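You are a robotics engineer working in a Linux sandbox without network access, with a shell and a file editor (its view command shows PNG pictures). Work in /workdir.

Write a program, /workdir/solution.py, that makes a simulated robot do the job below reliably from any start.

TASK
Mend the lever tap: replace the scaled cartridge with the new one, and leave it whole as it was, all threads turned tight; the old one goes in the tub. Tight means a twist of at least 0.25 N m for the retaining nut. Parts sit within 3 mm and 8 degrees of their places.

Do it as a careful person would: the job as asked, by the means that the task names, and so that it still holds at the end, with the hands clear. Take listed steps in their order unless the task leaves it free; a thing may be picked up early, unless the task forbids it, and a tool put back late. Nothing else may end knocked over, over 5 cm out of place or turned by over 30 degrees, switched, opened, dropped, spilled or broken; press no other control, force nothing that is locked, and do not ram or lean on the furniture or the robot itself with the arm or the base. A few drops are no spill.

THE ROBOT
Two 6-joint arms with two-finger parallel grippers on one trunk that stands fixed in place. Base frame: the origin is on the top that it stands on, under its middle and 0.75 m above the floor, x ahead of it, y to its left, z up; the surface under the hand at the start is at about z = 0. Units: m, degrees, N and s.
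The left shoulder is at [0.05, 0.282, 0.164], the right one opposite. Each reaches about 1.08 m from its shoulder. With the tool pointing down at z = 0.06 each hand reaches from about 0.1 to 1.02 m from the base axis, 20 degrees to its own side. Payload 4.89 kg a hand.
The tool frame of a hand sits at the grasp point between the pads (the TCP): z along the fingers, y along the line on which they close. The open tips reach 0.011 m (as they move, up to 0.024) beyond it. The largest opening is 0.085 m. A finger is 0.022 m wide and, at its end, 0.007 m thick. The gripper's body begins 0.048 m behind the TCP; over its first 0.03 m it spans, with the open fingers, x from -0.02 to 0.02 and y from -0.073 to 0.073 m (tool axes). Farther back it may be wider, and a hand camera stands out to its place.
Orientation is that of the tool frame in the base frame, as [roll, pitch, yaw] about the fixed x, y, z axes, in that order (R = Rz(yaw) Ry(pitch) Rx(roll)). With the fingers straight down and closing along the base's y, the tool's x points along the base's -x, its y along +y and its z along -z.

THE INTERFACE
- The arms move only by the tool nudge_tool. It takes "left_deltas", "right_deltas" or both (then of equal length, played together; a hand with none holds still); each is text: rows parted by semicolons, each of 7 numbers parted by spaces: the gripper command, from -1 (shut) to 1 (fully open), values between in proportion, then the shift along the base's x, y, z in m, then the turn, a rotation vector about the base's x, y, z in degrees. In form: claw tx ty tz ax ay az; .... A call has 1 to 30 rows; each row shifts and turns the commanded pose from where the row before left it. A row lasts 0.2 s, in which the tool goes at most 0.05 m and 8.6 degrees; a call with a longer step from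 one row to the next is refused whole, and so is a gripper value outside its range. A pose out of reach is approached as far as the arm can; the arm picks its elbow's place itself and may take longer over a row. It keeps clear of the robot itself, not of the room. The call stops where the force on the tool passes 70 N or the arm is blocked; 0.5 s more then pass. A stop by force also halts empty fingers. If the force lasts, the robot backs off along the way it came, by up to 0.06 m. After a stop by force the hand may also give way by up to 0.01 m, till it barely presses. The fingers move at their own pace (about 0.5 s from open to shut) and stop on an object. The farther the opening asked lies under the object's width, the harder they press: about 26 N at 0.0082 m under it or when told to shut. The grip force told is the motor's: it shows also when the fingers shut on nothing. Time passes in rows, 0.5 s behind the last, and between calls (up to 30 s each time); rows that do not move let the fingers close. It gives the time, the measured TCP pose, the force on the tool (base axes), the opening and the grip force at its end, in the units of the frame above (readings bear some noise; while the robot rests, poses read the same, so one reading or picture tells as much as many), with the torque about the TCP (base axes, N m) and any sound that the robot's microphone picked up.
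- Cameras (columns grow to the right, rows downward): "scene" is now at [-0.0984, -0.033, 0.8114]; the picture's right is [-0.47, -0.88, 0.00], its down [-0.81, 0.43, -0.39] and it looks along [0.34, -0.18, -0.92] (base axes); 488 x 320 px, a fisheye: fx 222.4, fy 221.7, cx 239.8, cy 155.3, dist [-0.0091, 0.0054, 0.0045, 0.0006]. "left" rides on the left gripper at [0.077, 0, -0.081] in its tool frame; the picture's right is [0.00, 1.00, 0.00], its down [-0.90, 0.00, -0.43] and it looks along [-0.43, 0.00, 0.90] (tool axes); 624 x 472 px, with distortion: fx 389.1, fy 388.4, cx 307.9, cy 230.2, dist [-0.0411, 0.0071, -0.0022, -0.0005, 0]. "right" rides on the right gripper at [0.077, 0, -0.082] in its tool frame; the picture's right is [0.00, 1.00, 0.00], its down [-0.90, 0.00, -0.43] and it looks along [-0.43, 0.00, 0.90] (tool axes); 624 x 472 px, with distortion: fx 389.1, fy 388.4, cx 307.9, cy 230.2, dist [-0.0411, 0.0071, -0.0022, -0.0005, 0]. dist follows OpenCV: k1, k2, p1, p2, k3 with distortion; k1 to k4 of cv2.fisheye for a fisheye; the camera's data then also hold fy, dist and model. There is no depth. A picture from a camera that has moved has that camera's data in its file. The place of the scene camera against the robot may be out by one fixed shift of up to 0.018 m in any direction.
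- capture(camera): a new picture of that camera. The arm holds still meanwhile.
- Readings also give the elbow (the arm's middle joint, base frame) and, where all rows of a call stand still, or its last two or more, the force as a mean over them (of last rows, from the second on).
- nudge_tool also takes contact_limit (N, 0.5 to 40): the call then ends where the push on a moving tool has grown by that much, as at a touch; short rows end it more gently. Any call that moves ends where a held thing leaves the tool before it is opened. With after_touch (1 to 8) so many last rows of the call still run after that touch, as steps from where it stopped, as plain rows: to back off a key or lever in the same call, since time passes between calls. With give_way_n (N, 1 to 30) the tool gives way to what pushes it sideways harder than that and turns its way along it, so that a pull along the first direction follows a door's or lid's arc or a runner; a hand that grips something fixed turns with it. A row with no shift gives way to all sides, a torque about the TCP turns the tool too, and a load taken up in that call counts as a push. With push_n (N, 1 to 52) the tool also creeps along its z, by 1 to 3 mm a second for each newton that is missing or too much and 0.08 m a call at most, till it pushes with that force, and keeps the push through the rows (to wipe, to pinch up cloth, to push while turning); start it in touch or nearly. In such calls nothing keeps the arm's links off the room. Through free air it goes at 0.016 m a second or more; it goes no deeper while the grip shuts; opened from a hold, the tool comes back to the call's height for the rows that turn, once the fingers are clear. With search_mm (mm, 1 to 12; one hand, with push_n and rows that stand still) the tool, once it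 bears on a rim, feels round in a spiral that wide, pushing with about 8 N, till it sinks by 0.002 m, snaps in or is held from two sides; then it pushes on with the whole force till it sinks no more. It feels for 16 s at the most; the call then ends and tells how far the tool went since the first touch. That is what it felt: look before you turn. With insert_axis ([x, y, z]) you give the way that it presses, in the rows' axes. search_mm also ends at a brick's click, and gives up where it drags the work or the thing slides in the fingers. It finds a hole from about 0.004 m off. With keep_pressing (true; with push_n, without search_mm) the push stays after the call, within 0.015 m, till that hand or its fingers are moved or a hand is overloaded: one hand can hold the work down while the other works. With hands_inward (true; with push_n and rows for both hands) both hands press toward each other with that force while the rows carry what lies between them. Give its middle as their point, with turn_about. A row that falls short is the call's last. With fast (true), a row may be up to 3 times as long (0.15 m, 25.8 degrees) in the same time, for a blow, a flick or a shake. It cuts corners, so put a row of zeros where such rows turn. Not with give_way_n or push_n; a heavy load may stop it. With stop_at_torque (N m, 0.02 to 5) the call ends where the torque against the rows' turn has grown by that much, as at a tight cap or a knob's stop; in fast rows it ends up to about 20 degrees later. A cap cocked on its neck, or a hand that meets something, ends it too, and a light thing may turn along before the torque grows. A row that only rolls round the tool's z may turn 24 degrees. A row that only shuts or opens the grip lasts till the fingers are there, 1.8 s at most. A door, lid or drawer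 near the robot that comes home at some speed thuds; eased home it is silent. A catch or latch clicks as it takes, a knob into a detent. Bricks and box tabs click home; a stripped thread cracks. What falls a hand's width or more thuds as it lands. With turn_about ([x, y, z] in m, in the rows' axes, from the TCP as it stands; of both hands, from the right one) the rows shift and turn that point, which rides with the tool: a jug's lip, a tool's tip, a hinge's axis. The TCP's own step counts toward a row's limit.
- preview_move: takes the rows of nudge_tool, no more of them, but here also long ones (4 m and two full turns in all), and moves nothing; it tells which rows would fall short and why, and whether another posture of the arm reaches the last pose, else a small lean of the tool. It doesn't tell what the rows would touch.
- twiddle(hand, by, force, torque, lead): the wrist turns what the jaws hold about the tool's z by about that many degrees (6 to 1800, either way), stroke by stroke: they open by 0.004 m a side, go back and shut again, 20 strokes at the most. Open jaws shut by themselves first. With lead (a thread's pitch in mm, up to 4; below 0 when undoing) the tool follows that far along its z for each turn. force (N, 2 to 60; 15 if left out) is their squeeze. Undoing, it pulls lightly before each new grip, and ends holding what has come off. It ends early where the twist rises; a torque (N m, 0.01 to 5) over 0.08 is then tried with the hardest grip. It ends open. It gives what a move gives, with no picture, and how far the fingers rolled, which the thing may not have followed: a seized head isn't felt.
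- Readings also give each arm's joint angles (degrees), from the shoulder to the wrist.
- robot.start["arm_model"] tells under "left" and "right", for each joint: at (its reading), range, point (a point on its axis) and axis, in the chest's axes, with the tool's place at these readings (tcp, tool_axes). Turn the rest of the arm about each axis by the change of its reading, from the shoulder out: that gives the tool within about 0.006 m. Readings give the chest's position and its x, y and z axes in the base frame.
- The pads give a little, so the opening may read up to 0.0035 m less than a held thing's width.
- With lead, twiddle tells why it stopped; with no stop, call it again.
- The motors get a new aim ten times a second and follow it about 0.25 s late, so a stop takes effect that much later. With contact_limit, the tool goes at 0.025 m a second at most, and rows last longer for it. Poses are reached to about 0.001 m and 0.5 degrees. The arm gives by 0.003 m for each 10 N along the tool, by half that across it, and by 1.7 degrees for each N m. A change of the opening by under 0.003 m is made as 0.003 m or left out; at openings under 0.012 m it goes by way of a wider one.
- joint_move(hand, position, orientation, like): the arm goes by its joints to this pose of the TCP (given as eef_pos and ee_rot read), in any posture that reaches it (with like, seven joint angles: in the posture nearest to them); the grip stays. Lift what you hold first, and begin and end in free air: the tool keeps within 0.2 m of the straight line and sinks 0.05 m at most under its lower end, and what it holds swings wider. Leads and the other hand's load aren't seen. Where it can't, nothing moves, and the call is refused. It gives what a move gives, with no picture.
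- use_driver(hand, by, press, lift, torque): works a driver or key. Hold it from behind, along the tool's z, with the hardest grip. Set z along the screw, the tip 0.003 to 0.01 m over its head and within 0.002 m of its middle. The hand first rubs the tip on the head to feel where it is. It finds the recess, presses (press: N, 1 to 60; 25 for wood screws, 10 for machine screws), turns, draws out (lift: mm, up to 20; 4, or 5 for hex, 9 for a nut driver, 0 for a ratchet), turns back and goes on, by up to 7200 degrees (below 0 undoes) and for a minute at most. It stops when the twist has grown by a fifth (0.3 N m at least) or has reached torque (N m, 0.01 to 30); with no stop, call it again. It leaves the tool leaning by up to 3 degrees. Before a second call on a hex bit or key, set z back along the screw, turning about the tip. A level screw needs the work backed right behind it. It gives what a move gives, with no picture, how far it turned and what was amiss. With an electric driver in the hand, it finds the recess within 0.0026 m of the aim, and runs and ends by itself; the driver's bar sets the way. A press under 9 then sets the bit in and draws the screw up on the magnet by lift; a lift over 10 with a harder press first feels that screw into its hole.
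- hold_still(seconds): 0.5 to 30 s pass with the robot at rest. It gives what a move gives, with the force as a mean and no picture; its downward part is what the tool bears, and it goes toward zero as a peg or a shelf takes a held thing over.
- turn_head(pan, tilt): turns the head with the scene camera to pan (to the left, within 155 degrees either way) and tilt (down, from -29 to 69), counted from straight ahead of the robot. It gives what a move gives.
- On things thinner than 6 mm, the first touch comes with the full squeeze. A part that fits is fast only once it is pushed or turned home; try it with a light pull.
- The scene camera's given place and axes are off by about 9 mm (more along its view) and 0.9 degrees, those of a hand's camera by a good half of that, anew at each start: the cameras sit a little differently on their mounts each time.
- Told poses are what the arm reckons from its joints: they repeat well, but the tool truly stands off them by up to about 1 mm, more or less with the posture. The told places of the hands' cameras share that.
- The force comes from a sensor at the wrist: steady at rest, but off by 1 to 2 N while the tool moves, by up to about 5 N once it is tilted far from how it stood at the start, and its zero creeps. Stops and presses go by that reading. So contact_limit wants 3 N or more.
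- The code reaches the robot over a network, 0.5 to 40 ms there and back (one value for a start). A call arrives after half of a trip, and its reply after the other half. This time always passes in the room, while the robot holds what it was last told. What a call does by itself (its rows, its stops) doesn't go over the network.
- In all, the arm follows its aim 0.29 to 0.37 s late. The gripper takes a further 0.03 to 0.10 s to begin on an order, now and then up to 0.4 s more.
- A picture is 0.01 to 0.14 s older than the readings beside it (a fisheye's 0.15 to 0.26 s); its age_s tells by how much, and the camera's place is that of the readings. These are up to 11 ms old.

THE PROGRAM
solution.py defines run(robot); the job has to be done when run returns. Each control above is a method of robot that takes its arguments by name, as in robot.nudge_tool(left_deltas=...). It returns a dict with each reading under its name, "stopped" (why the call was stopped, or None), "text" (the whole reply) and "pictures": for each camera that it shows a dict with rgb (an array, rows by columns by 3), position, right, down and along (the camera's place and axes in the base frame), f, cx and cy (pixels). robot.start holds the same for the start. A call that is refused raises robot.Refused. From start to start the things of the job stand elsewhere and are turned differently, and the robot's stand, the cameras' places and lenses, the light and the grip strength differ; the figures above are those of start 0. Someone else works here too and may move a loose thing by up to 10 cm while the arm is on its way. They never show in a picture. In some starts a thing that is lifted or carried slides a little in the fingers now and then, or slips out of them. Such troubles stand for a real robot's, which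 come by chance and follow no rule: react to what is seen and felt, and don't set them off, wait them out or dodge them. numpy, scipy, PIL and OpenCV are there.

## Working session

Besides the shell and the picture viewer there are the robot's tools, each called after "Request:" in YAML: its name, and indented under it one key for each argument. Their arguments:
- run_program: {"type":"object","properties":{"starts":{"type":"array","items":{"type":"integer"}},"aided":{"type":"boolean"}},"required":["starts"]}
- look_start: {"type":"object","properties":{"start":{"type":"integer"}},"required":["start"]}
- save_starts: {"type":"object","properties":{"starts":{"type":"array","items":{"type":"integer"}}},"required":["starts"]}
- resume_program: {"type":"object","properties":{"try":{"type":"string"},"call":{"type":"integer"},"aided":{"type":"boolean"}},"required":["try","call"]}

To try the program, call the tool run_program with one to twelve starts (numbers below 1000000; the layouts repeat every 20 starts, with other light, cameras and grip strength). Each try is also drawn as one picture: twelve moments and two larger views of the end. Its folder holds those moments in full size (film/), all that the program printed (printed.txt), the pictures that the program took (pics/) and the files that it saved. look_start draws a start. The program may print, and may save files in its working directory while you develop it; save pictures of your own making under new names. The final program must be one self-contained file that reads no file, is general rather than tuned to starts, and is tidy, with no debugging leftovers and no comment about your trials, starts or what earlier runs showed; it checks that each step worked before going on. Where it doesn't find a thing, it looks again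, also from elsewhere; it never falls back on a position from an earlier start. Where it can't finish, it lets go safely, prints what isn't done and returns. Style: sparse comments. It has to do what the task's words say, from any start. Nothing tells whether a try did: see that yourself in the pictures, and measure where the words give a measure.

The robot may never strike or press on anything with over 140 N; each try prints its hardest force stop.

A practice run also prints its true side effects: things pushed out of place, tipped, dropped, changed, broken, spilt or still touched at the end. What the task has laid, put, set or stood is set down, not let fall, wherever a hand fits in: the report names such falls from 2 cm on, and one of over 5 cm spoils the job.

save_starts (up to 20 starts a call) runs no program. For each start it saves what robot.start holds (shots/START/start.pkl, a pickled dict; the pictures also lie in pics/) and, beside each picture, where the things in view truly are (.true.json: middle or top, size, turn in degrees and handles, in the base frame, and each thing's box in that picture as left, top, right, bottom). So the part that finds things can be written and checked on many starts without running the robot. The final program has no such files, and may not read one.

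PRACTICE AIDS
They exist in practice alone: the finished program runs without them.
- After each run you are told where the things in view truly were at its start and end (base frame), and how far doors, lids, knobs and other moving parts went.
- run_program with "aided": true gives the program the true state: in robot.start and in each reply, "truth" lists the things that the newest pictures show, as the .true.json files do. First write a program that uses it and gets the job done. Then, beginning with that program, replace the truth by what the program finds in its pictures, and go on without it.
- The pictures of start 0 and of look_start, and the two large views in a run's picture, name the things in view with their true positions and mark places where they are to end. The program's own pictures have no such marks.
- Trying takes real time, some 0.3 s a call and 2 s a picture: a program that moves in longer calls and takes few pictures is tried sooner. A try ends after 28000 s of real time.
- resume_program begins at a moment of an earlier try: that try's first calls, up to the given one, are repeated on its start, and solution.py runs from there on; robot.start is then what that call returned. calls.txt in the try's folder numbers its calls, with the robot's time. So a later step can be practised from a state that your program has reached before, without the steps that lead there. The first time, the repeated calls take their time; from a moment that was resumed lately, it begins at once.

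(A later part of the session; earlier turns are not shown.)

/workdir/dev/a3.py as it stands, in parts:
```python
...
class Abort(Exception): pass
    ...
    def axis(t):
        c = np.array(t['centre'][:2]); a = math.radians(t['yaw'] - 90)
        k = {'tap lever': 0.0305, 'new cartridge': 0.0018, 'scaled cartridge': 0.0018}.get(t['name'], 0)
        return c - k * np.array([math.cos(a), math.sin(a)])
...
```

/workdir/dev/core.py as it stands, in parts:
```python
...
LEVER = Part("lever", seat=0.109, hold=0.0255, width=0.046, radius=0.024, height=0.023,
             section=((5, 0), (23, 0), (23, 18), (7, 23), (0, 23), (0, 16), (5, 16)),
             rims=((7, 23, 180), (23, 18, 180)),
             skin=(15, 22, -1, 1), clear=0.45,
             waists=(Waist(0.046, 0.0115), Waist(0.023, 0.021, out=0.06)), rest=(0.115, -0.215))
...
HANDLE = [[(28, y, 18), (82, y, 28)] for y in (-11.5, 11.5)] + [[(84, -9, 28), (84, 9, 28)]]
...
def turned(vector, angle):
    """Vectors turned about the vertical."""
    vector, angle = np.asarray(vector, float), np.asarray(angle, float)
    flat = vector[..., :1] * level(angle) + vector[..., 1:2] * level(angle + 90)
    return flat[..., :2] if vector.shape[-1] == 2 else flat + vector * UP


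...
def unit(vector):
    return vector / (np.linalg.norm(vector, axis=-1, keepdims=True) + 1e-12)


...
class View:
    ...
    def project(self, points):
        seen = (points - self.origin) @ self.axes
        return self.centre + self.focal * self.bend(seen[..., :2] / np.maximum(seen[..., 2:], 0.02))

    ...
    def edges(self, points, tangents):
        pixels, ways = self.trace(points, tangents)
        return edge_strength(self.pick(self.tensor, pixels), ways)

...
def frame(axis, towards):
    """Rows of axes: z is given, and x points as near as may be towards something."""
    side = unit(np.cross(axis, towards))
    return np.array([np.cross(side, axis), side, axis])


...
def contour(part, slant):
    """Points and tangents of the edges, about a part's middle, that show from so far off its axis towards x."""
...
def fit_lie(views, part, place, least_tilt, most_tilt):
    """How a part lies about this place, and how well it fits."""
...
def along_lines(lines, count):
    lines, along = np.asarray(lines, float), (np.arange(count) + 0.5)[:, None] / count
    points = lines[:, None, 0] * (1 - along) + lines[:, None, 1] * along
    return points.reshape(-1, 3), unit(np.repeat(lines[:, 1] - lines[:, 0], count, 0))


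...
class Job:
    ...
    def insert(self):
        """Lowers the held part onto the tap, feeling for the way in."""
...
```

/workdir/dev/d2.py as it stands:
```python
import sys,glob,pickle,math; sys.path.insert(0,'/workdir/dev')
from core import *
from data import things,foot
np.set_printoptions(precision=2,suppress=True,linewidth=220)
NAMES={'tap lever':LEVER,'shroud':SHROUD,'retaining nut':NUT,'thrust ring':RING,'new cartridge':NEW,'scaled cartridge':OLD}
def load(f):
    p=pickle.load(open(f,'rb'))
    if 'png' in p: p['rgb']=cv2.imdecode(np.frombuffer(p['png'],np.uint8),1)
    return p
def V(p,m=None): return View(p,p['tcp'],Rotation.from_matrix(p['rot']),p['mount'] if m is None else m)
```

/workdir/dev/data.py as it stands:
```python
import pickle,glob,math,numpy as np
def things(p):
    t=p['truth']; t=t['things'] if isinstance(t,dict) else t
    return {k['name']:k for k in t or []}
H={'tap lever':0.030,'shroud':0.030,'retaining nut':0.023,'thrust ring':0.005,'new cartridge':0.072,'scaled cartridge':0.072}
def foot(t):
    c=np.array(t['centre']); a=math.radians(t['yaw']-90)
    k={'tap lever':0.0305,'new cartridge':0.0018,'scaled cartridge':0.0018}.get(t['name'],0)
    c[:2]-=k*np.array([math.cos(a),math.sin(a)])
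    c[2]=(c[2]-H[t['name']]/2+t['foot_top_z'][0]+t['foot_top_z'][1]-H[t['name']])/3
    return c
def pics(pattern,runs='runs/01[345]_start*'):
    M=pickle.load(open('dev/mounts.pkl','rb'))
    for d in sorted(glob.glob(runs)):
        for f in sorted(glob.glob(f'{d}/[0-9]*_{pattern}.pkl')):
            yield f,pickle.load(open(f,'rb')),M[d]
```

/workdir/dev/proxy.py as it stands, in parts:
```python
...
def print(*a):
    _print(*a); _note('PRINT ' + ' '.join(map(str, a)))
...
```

View /workdir/v/a.png

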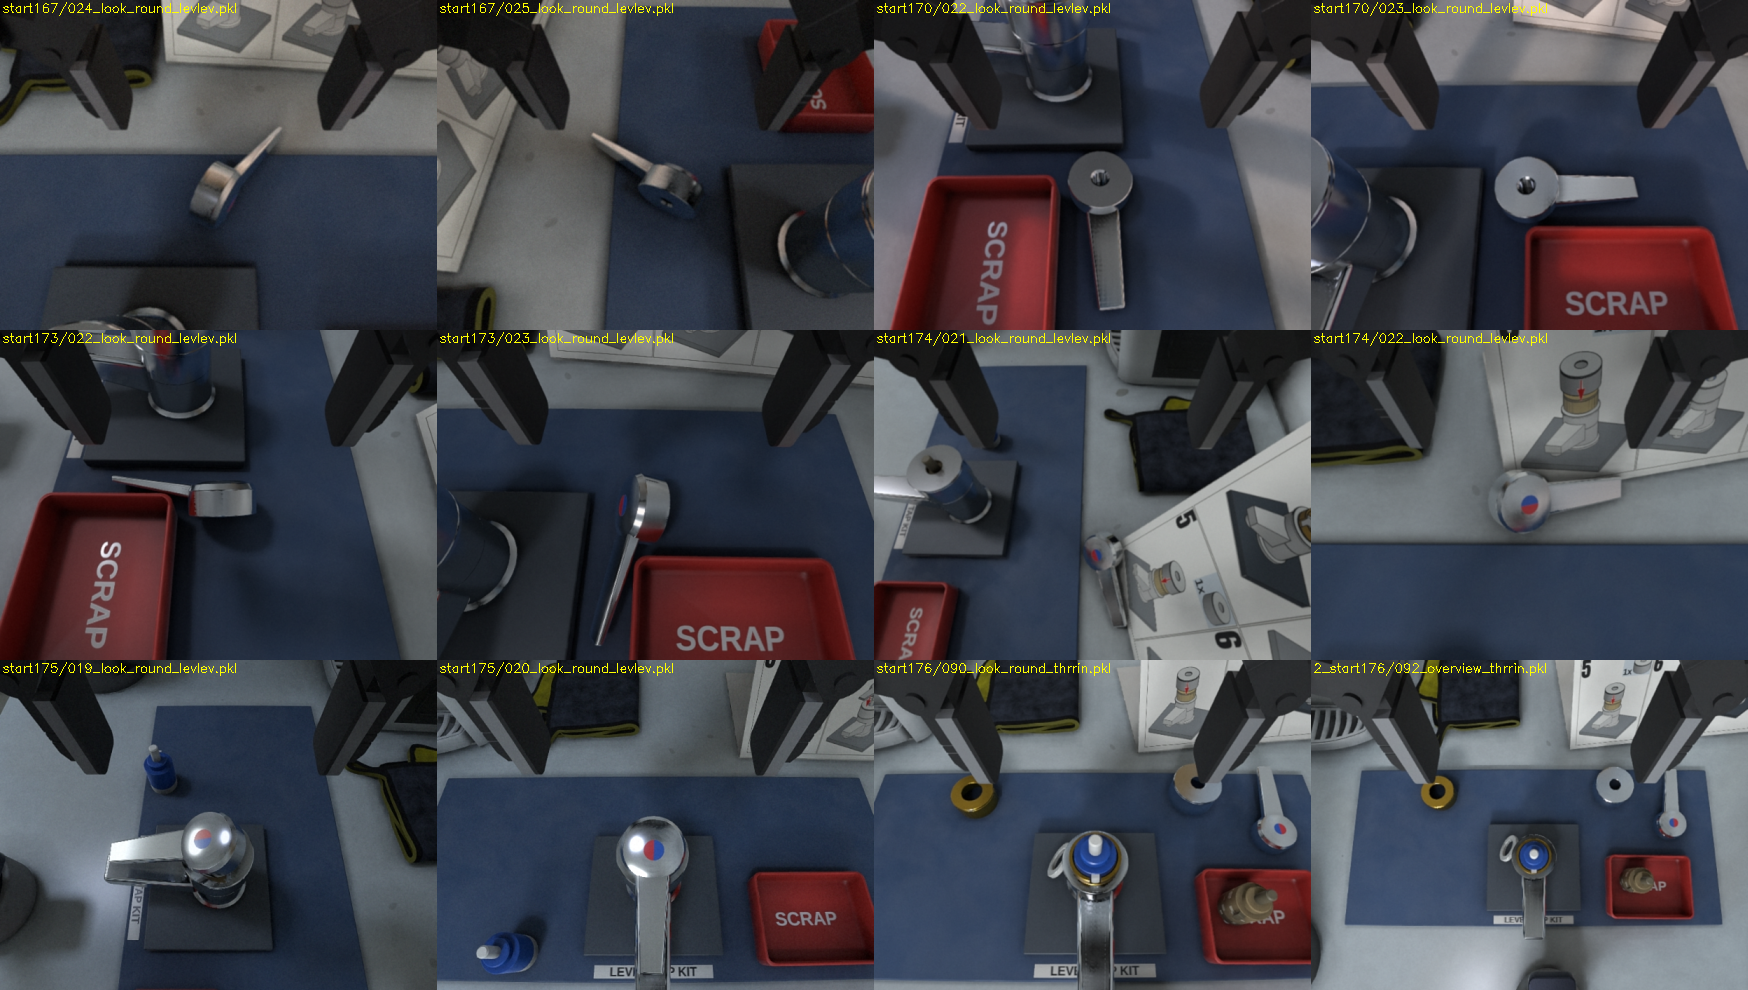

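```bash
cd /workdir/dev && cat > t19.py <<'EOF'
from t13 import *
import sys
def overlay(views,lie,part,scale=3,half=95):
    out=[]
    for v in views:
        c=v.project(lie.middle+lie.handle*0.025); x0,y0=int(c[0]-half),int(c[1]-half)
        M=np.array([[scale,0,-x0*scale+ (scale-1)/2],[0,scale,-y0*scale+(scale-1)/2]],float)
        im=cv2.warpAffine(np.uint8(255*(v.rgb/255)**0.7)[:,:,::-1].copy(),M,(2*half*scale,2*half*scale),flags=cv2.INTER_CUBIC)
        sight=unit(v.origin-lie.middle)
        pts,_=contour(part,3*round(math.degrees(math.acos(sight@lie.axis))/3))
        P=list(lie.middle+pts@frame(lie.axis,sight))
        if part is LEVER:
            P+=list(lie.middle-lie.axis*part.height/2+along_lines(np.divide(HANDLE,1000),10)[0]@frame(lie.axis,lie.handle))
        for p in v.project(np.array(P)): cv2.circle(im,tuple(np.int32(M@[*p,1])),1,(0,255,0),-1)
        out.append(im)
    return np.hstack(out)
if __name__=='__main__':
    rows=[]
    for d,ns,place in (('022_start167',(23,24,25),(0.315,-0.027,0)),('022_start173',(22,23,24),(0.294,-0.101,0))):
        views=[V(load(glob.glob(f'/workdir/runs/{d}/{n:03d}_*.pkl')[0])) for n in ns]
        lie,fit=fit_lie(views,LEVER,np.array(place),60,180); print(lie,fit)
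        rows.append(overlay(views,lie,LEVER))
    cv2.imwrite('/workdir/v/a.png',np.vstack(rows))
EOF
python t19.py; python - <<'EOF'
import sys; sys.path.insert(0,'/workdir/dev')
from d2 import *
p=load(glob.glob('/workdir/runs/022_start167/024_*')[0])
print([k for k in p['truth'] if k['name']=='tap lever'])
EOF
```

```text
Lie(middle=array([ 0.31, -0.02,  0.03]), axis=array([-0.5 , -0.87, -0.07]), handle=array([ 0.85, -0.46, -0.27])) 0.40880153
Lie(middle=array([ 0.3 , -0.09,  0.03]), axis=array([-0.01,  0.91,  0.42]), handle=array([-0.93,  0.15, -0.33])) 0.5117139
[{'name': 'tap lever', 'centre': [0.337, -0.041, 0.022], 'size': [0.046, 0.107, 0.03], 'yaw': -28.0, 'tilt': 90, 'foot_top_z': [-0.012, 0.055]}]
```

View /workdir/v/a.png

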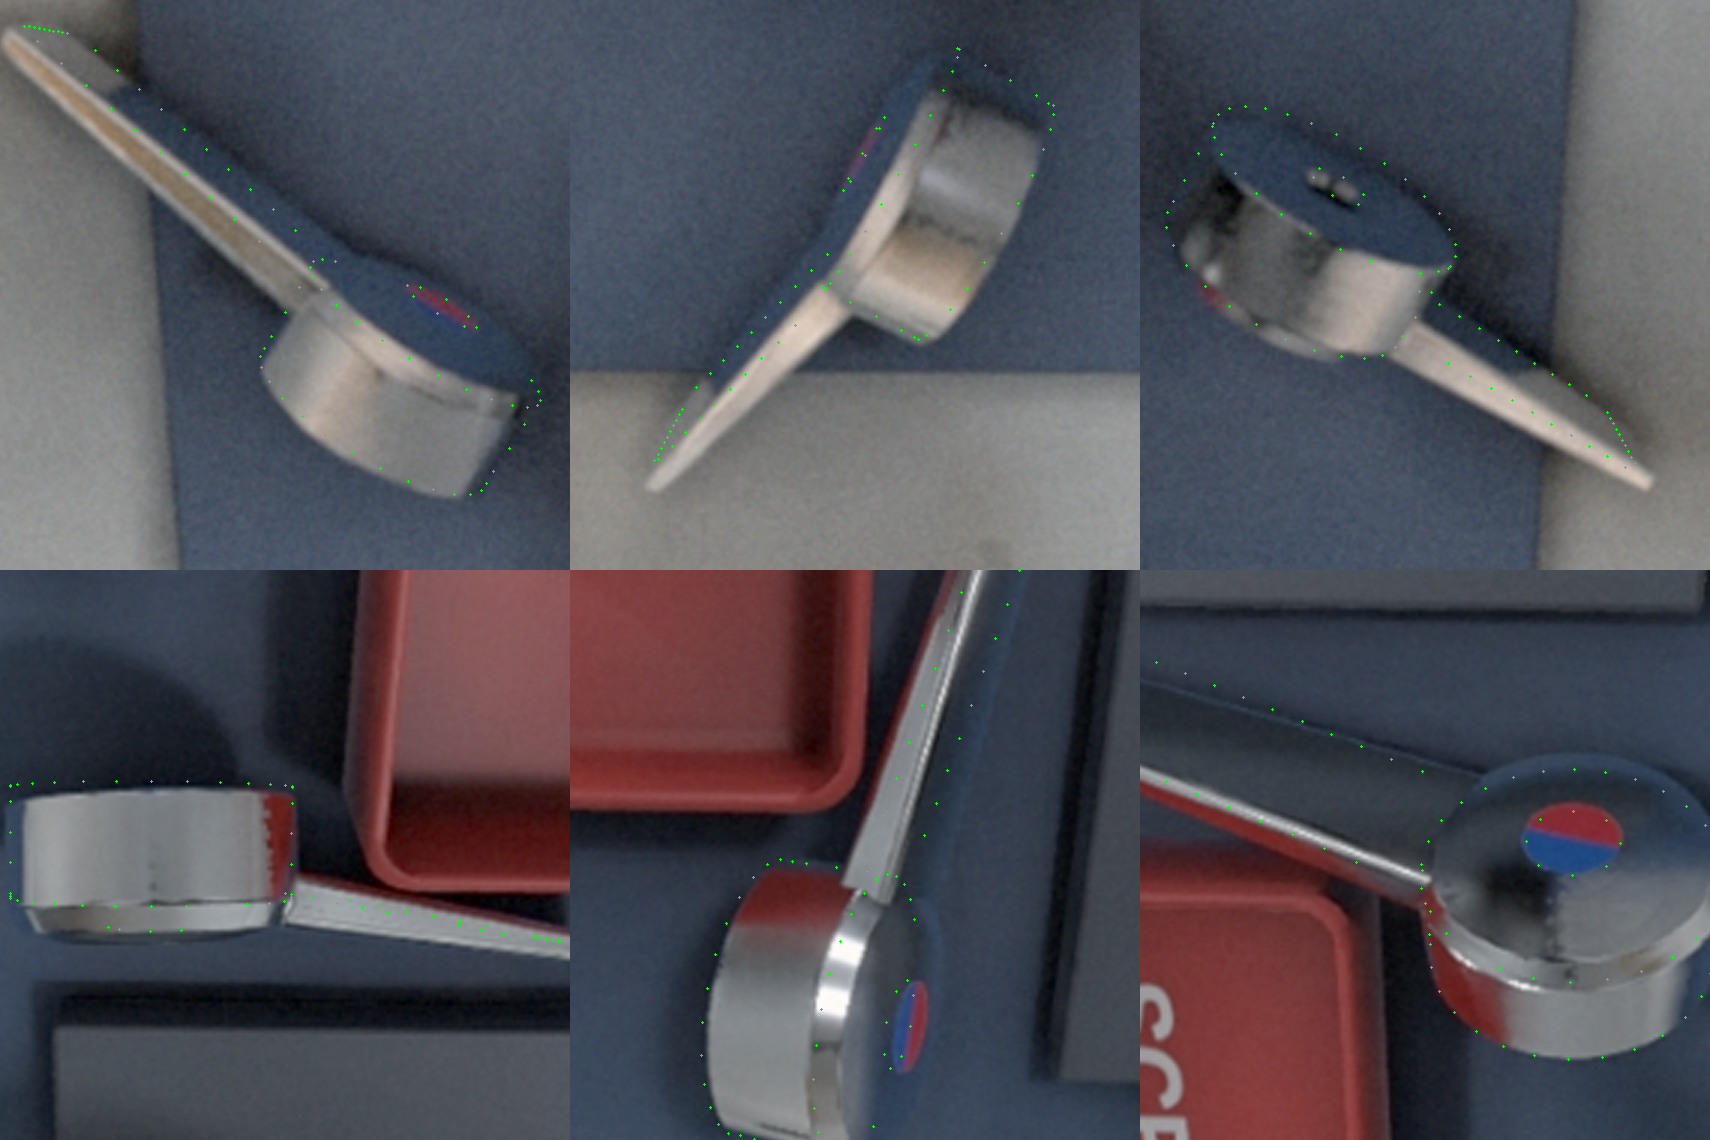

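```bash
cd /workdir/dev && cat > t20.py <<'EOF'
from t13 import *
import dataclasses, core
from multiprocessing import Pool
T=[('022_start167',25,(0.315,-0.027,0),'side'),('022_start173',24,(0.294,-0.101,0),'side'),('022_start170',24,(0.295,-0.092,0),'inv'),('020_start152',22,(0.354,-0.04,0),'inv'),
   ('020_start152',25,(0.186,0.225,0),'inv'),('022_start174',23,(0.43,-0.053,0),'tilt'),('022_start175',21,(0.249,0.018,0.105),'tilt'),
   ('021_start162',25,(0.162,0.033,0),'up'),('021_start164',25,(0.351,-0.039,0),'up'),('020_start145',22,(0.366,0.061,0),'up'),('020_start148',22,(0.366,-0.028,0),'up'),('021_start158',118,(0.356,-0.034,0),'up'),
   ('021_start162',25,(0.19,0.088,0),'F'),('020_start151',22,(0.309,-0.084,0),'F'),('020_start152',32,(0.144,0.22,0),'F'),('020_start149',70,(0.186,0.022,0),'F'),('020_start149',37,(0.42,-0.204,0),'F')]
def views_of(d,n): return [V(load(glob.glob(f'/workdir/runs/{d}/{k:03d}_*.pkl')[0])) for k in (n-2,n-1,n)]
def run1(a):
    sec,(d,n,place,kind)=a
    part=dataclasses.replace(LEVER,section=sec)
    lie,fit=fit_lie(views_of(d,n),part,np.array(place),0,180)
    return f'{kind}:{fit:.2f}/{math.degrees(math.acos(lie.axis[2])):.0f}'
if __name__=='__main__':
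  with Pool(4) as P:
    for sec in (LEVER.section,
        ((5,0),(23,0),(23,17.5),(21,21),(7,23),(0,23),(0,16),(5,16)),
        ((5,0),(22.7,0),(22.7,17),(20.5,21),(7,23),(0,23),(0,16),(5,16)),
        ((5,0),(23,0),(23,17),(20,21),(7,22.5),(0,22.5),(0,16),(5,16)),
        ((5,0),(22.5,0),(22.5,17.5),(21,21.5),(7,23),(0,23),(0,16),(5,16)),
        ((5,0),(23,0),(22.5,17),(20.5,20.5),(7,23),(0,23),(0,16),(5,16)),
        ):
        print(sec[1:5],' '.join(P.map(run1,[(sec,t) for t in T])))
EOF
nproc; OMP_NUM_THREADS=1 python t20.py
```

```text
2
((23, 0), (23, 18), (7, 23), (0, 23)) side:0.41/94 side:0.51/65 inv:0.61/177 inv:0.62/174 inv:0.53/2 tilt:0.53/46 tilt:0.61/29 up:0.43/14 up:0.47/0 up:0.50/3 up:0.49/4 up:0.51/170 F:0.42/82 F:0.38/90 F:0.39/91 F:0.38/88 F:0.35/91
((23, 0), (23, 17.5), (21, 21), (7, 23)) side:0.44/89 side:0.53/65 inv:0.61/8 inv:0.61/4 inv:0.54/6 tilt:0.56/47 tilt:0.66/28 up:0.47/4 up:0.54/1 up:0.58/2 up:0.57/3 up:0.59/1 F:0.43/102 F:0.36/89 F:0.33/92 F:0.39/88 F:0.30/70
((22.7, 0), (22.7, 17), (20.5, 21), (7, 23)) side:0.44/89 side:0.54/66 inv:0.61/173 inv:0.62/176 inv:0.54/178 tilt:0.57/44 tilt:0.63/27 up:0.48/5 up:0.57/1 up:0.58/3 up:0.57/3 up:0.60/5 F:0.43/102 F:0.35/90 F:0.33/92 F:0.39/89 F:0.30/100
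((23, 0), (23, 17), (20, 21), (7, 22.5)) side:0.45/89 side:0.53/66 inv:0.62/172 inv:0.62/174 inv:0.54/175 tilt:0.56/45 tilt:0.63/27 up:0.47/4 up:0.54/2 up:0.56/7 up:0.55/2 up:0.59/2 F:0.42/102 F:0.36/90 F:0.34/92 F:0.39/89 F:0.33/93
((22.5, 0), (22.5, 17.5), (21, 21.5), (7, 23)) side:0.44/89 side:0.53/66 inv:0.61/174 inv:0.60/172 inv:0.54/6 tilt:0.56/47 tilt:0.64/29 up:0.47/3 up:0.56/1 up:0.59/4 up:0.57/4 up:0.59/2 F:0.43/104 F:0.36/93 F:0.32/90 F:0.39/88 F:0.31/73
((23, 0), (22.5, 17), (20.5, 20.5), (7, 23)) side:0.46/89 side:0.53/67 inv:0.61/172 inv:0.61/172 inv:0.54/178 tilt:0.56/45 tilt:0.64/25 up:0.48/3 up:0.57/1 up:0.58/1 up:0.57/3 up:0.59/5 F:0.44/102 F:0.37/91 F:0.33/91 F:0.41/90 F:0.34/93
```

```bash
cd /workdir/dev && cat > t21.py <<'EOF'
from t20 import *
from scipy.optimize import minimize
sec=((5,0),(23,0),(22.7,17),(20.5,20.7),(7,23),(0,23),(0,16),(5,16))
sec=((5,0),(22.8,0),(22.8,17),(20.5,20.7),(7,23),(0,23),(0,16),(5,16))
part=dataclasses.replace(LEVER,section=sec)
def lines(p):
    w0,w1,t0,t1,b0,b1,L=p
    return np.array([[(25,s*w0,t0),(L-2,s*w1,t1)] for s in (1,-1)]+[[(25,s*w0,b0),(L-2,s*w1,b1)] for s in (1,-1)]+[[(L,-w1+2,t1),(L,w1-2,t1)]])/1000
def hfit(views,lie,p,ways=np.arange(0,360,1.5),parts=False):
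    axes=frame(lie.axis,(1,2,3))
    points,tangents=(turned(e,ways[:,None])@axes for e in along_lines(lines(p),10))
    f=sum(v.edges(lie.middle-lie.axis*0.0115+points,tangents) for v in views)/len(views)
    k=f.mean(1).argmax()
    return (f[k].reshape(5,10).mean(1) if parts else f.mean(1)[k]),ways[k]
S=[]
for d,n,place,kind in T:
    views=views_of(d,n)
    lie,fit=fit_lie(views,part,np.array(place),*{'inv':(60,180),'up':(0,60)}.get(kind,(0,180)))
    S.append((views,lie,fit,kind))
p=np.array([11.5,11.5,18,28,13,25,84.])
ways=[hfit(v,l,p)[1] for v,l,_,_ in S]
def cost(p): return -np.mean([hfit(v,l,p,w+np.arange(-6,6.1,1))[0] for (v,l,_,k),w in zip(S,ways) if k!='F'])
for p0 in (p,np.array([11.5,10.5,21,30,14,27,84.])):
    r=minimize(cost,p0,method='Powell',options=dict(xtol=0.2,ftol=0.002,maxfev=500),bounds=[(9,14),(8,14),(17,24),(25,34),(10,19),(22,31),(80,88)])
    print(r.x,r.fun)
    for v,l,fit,k in S: h=hfit(v,l,r.x,parts=True)[0]; print('  ',k,f'{fit:.2f} {h.mean():.2f}',h)
EOF
OMP_NUM_THREADS=1 python t21.py
```

```text
[11.54  8.7  21.32 30.5  18.97 30.95 82.86] -0.6999327668506035
   side 0.46 0.59 [0.92 0.58 0.74 0.42 0.28]
   side 0.55 0.44 [0.81 0.35 0.58 0.27 0.19]
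   inv 0.61 0.76 [0.81 0.8  0.81 0.86 0.51]
   inv 0.61 0.69 [0.77 0.84 0.83 0.84 0.17]
   inv 0.54 0.60 [0.53 0.58 0.56 0.64 0.7 ]
   tilt 0.57 0.61 [0.73 0.57 0.77 0.51 0.46]
   tilt 0.64 0.74 [0.78 0.66 0.81 0.71 0.72]
   up 0.48 0.72 [0.86 0.7  0.87 0.69 0.48]
   up 0.56 0.86 [0.86 0.84 0.86 0.86 0.88]
   up 0.58 0.67 [0.79 0.73 0.79 0.65 0.41]
   up 0.56 0.77 [0.85 0.76 0.85 0.75 0.63]
   up 0.59 0.71 [0.76 0.73 0.8  0.74 0.52]
   F 0.44 0.34 [0.23 0.46 0.24 0.39 0.38]
   F 0.35 0.24 [0.1  0.4  0.11 0.43 0.17]
   F 0.33 0.20 [0.27 0.05 0.43 0.14 0.14]
   F 0.40 0.46 [0.6  0.4  0.41 0.29 0.62]
   F 0.31 0.30 [0.45 0.31 0.28 0.22 0.24]
[11.59  8.67 21.13 30.49 18.93 30.88 82.92] -0.6992365511798792
   side 0.46 0.58 [0.91 0.58 0.73 0.42 0.28]
   side 0.55 0.43 [0.76 0.34 0.58 0.27 0.19]
   inv 0.61 0.76 [0.81 0.81 0.81 0.87 0.52]
   inv 0.61 0.69 [0.77 0.84 0.83 0.84 0.19]
   inv 0.54 0.61 [0.54 0.59 0.56 0.65 0.7 ]
   tilt 0.57 0.62 [0.74 0.57 0.8  0.5  0.48]
   tilt 0.64 0.74 [0.79 0.67 0.81 0.7  0.71]
   up 0.48 0.72 [0.86 0.7  0.87 0.68 0.48]
   up 0.56 0.86 [0.86 0.85 0.86 0.86 0.87]
   up 0.58 0.67 [0.78 0.72 0.79 0.64 0.42]
   up 0.56 0.77 [0.85 0.76 0.85 0.75 0.63]
   up 0.59 0.72 [0.76 0.73 0.8  0.74 0.55]
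   F 0.44 0.34 [0.24 0.46 0.24 0.39 0.37]
   F 0.35 0.24 [0.11 0.41 0.1  0.43 0.17]
   F 0.33 0.22 [0.32 0.06 0.42 0.14 0.15]
   F 0.40 0.46 [0.59 0.4  0.41 0.28 0.62]
   F 0.31 0.29 [0.43 0.32 0.27 0.21 0.25]
```

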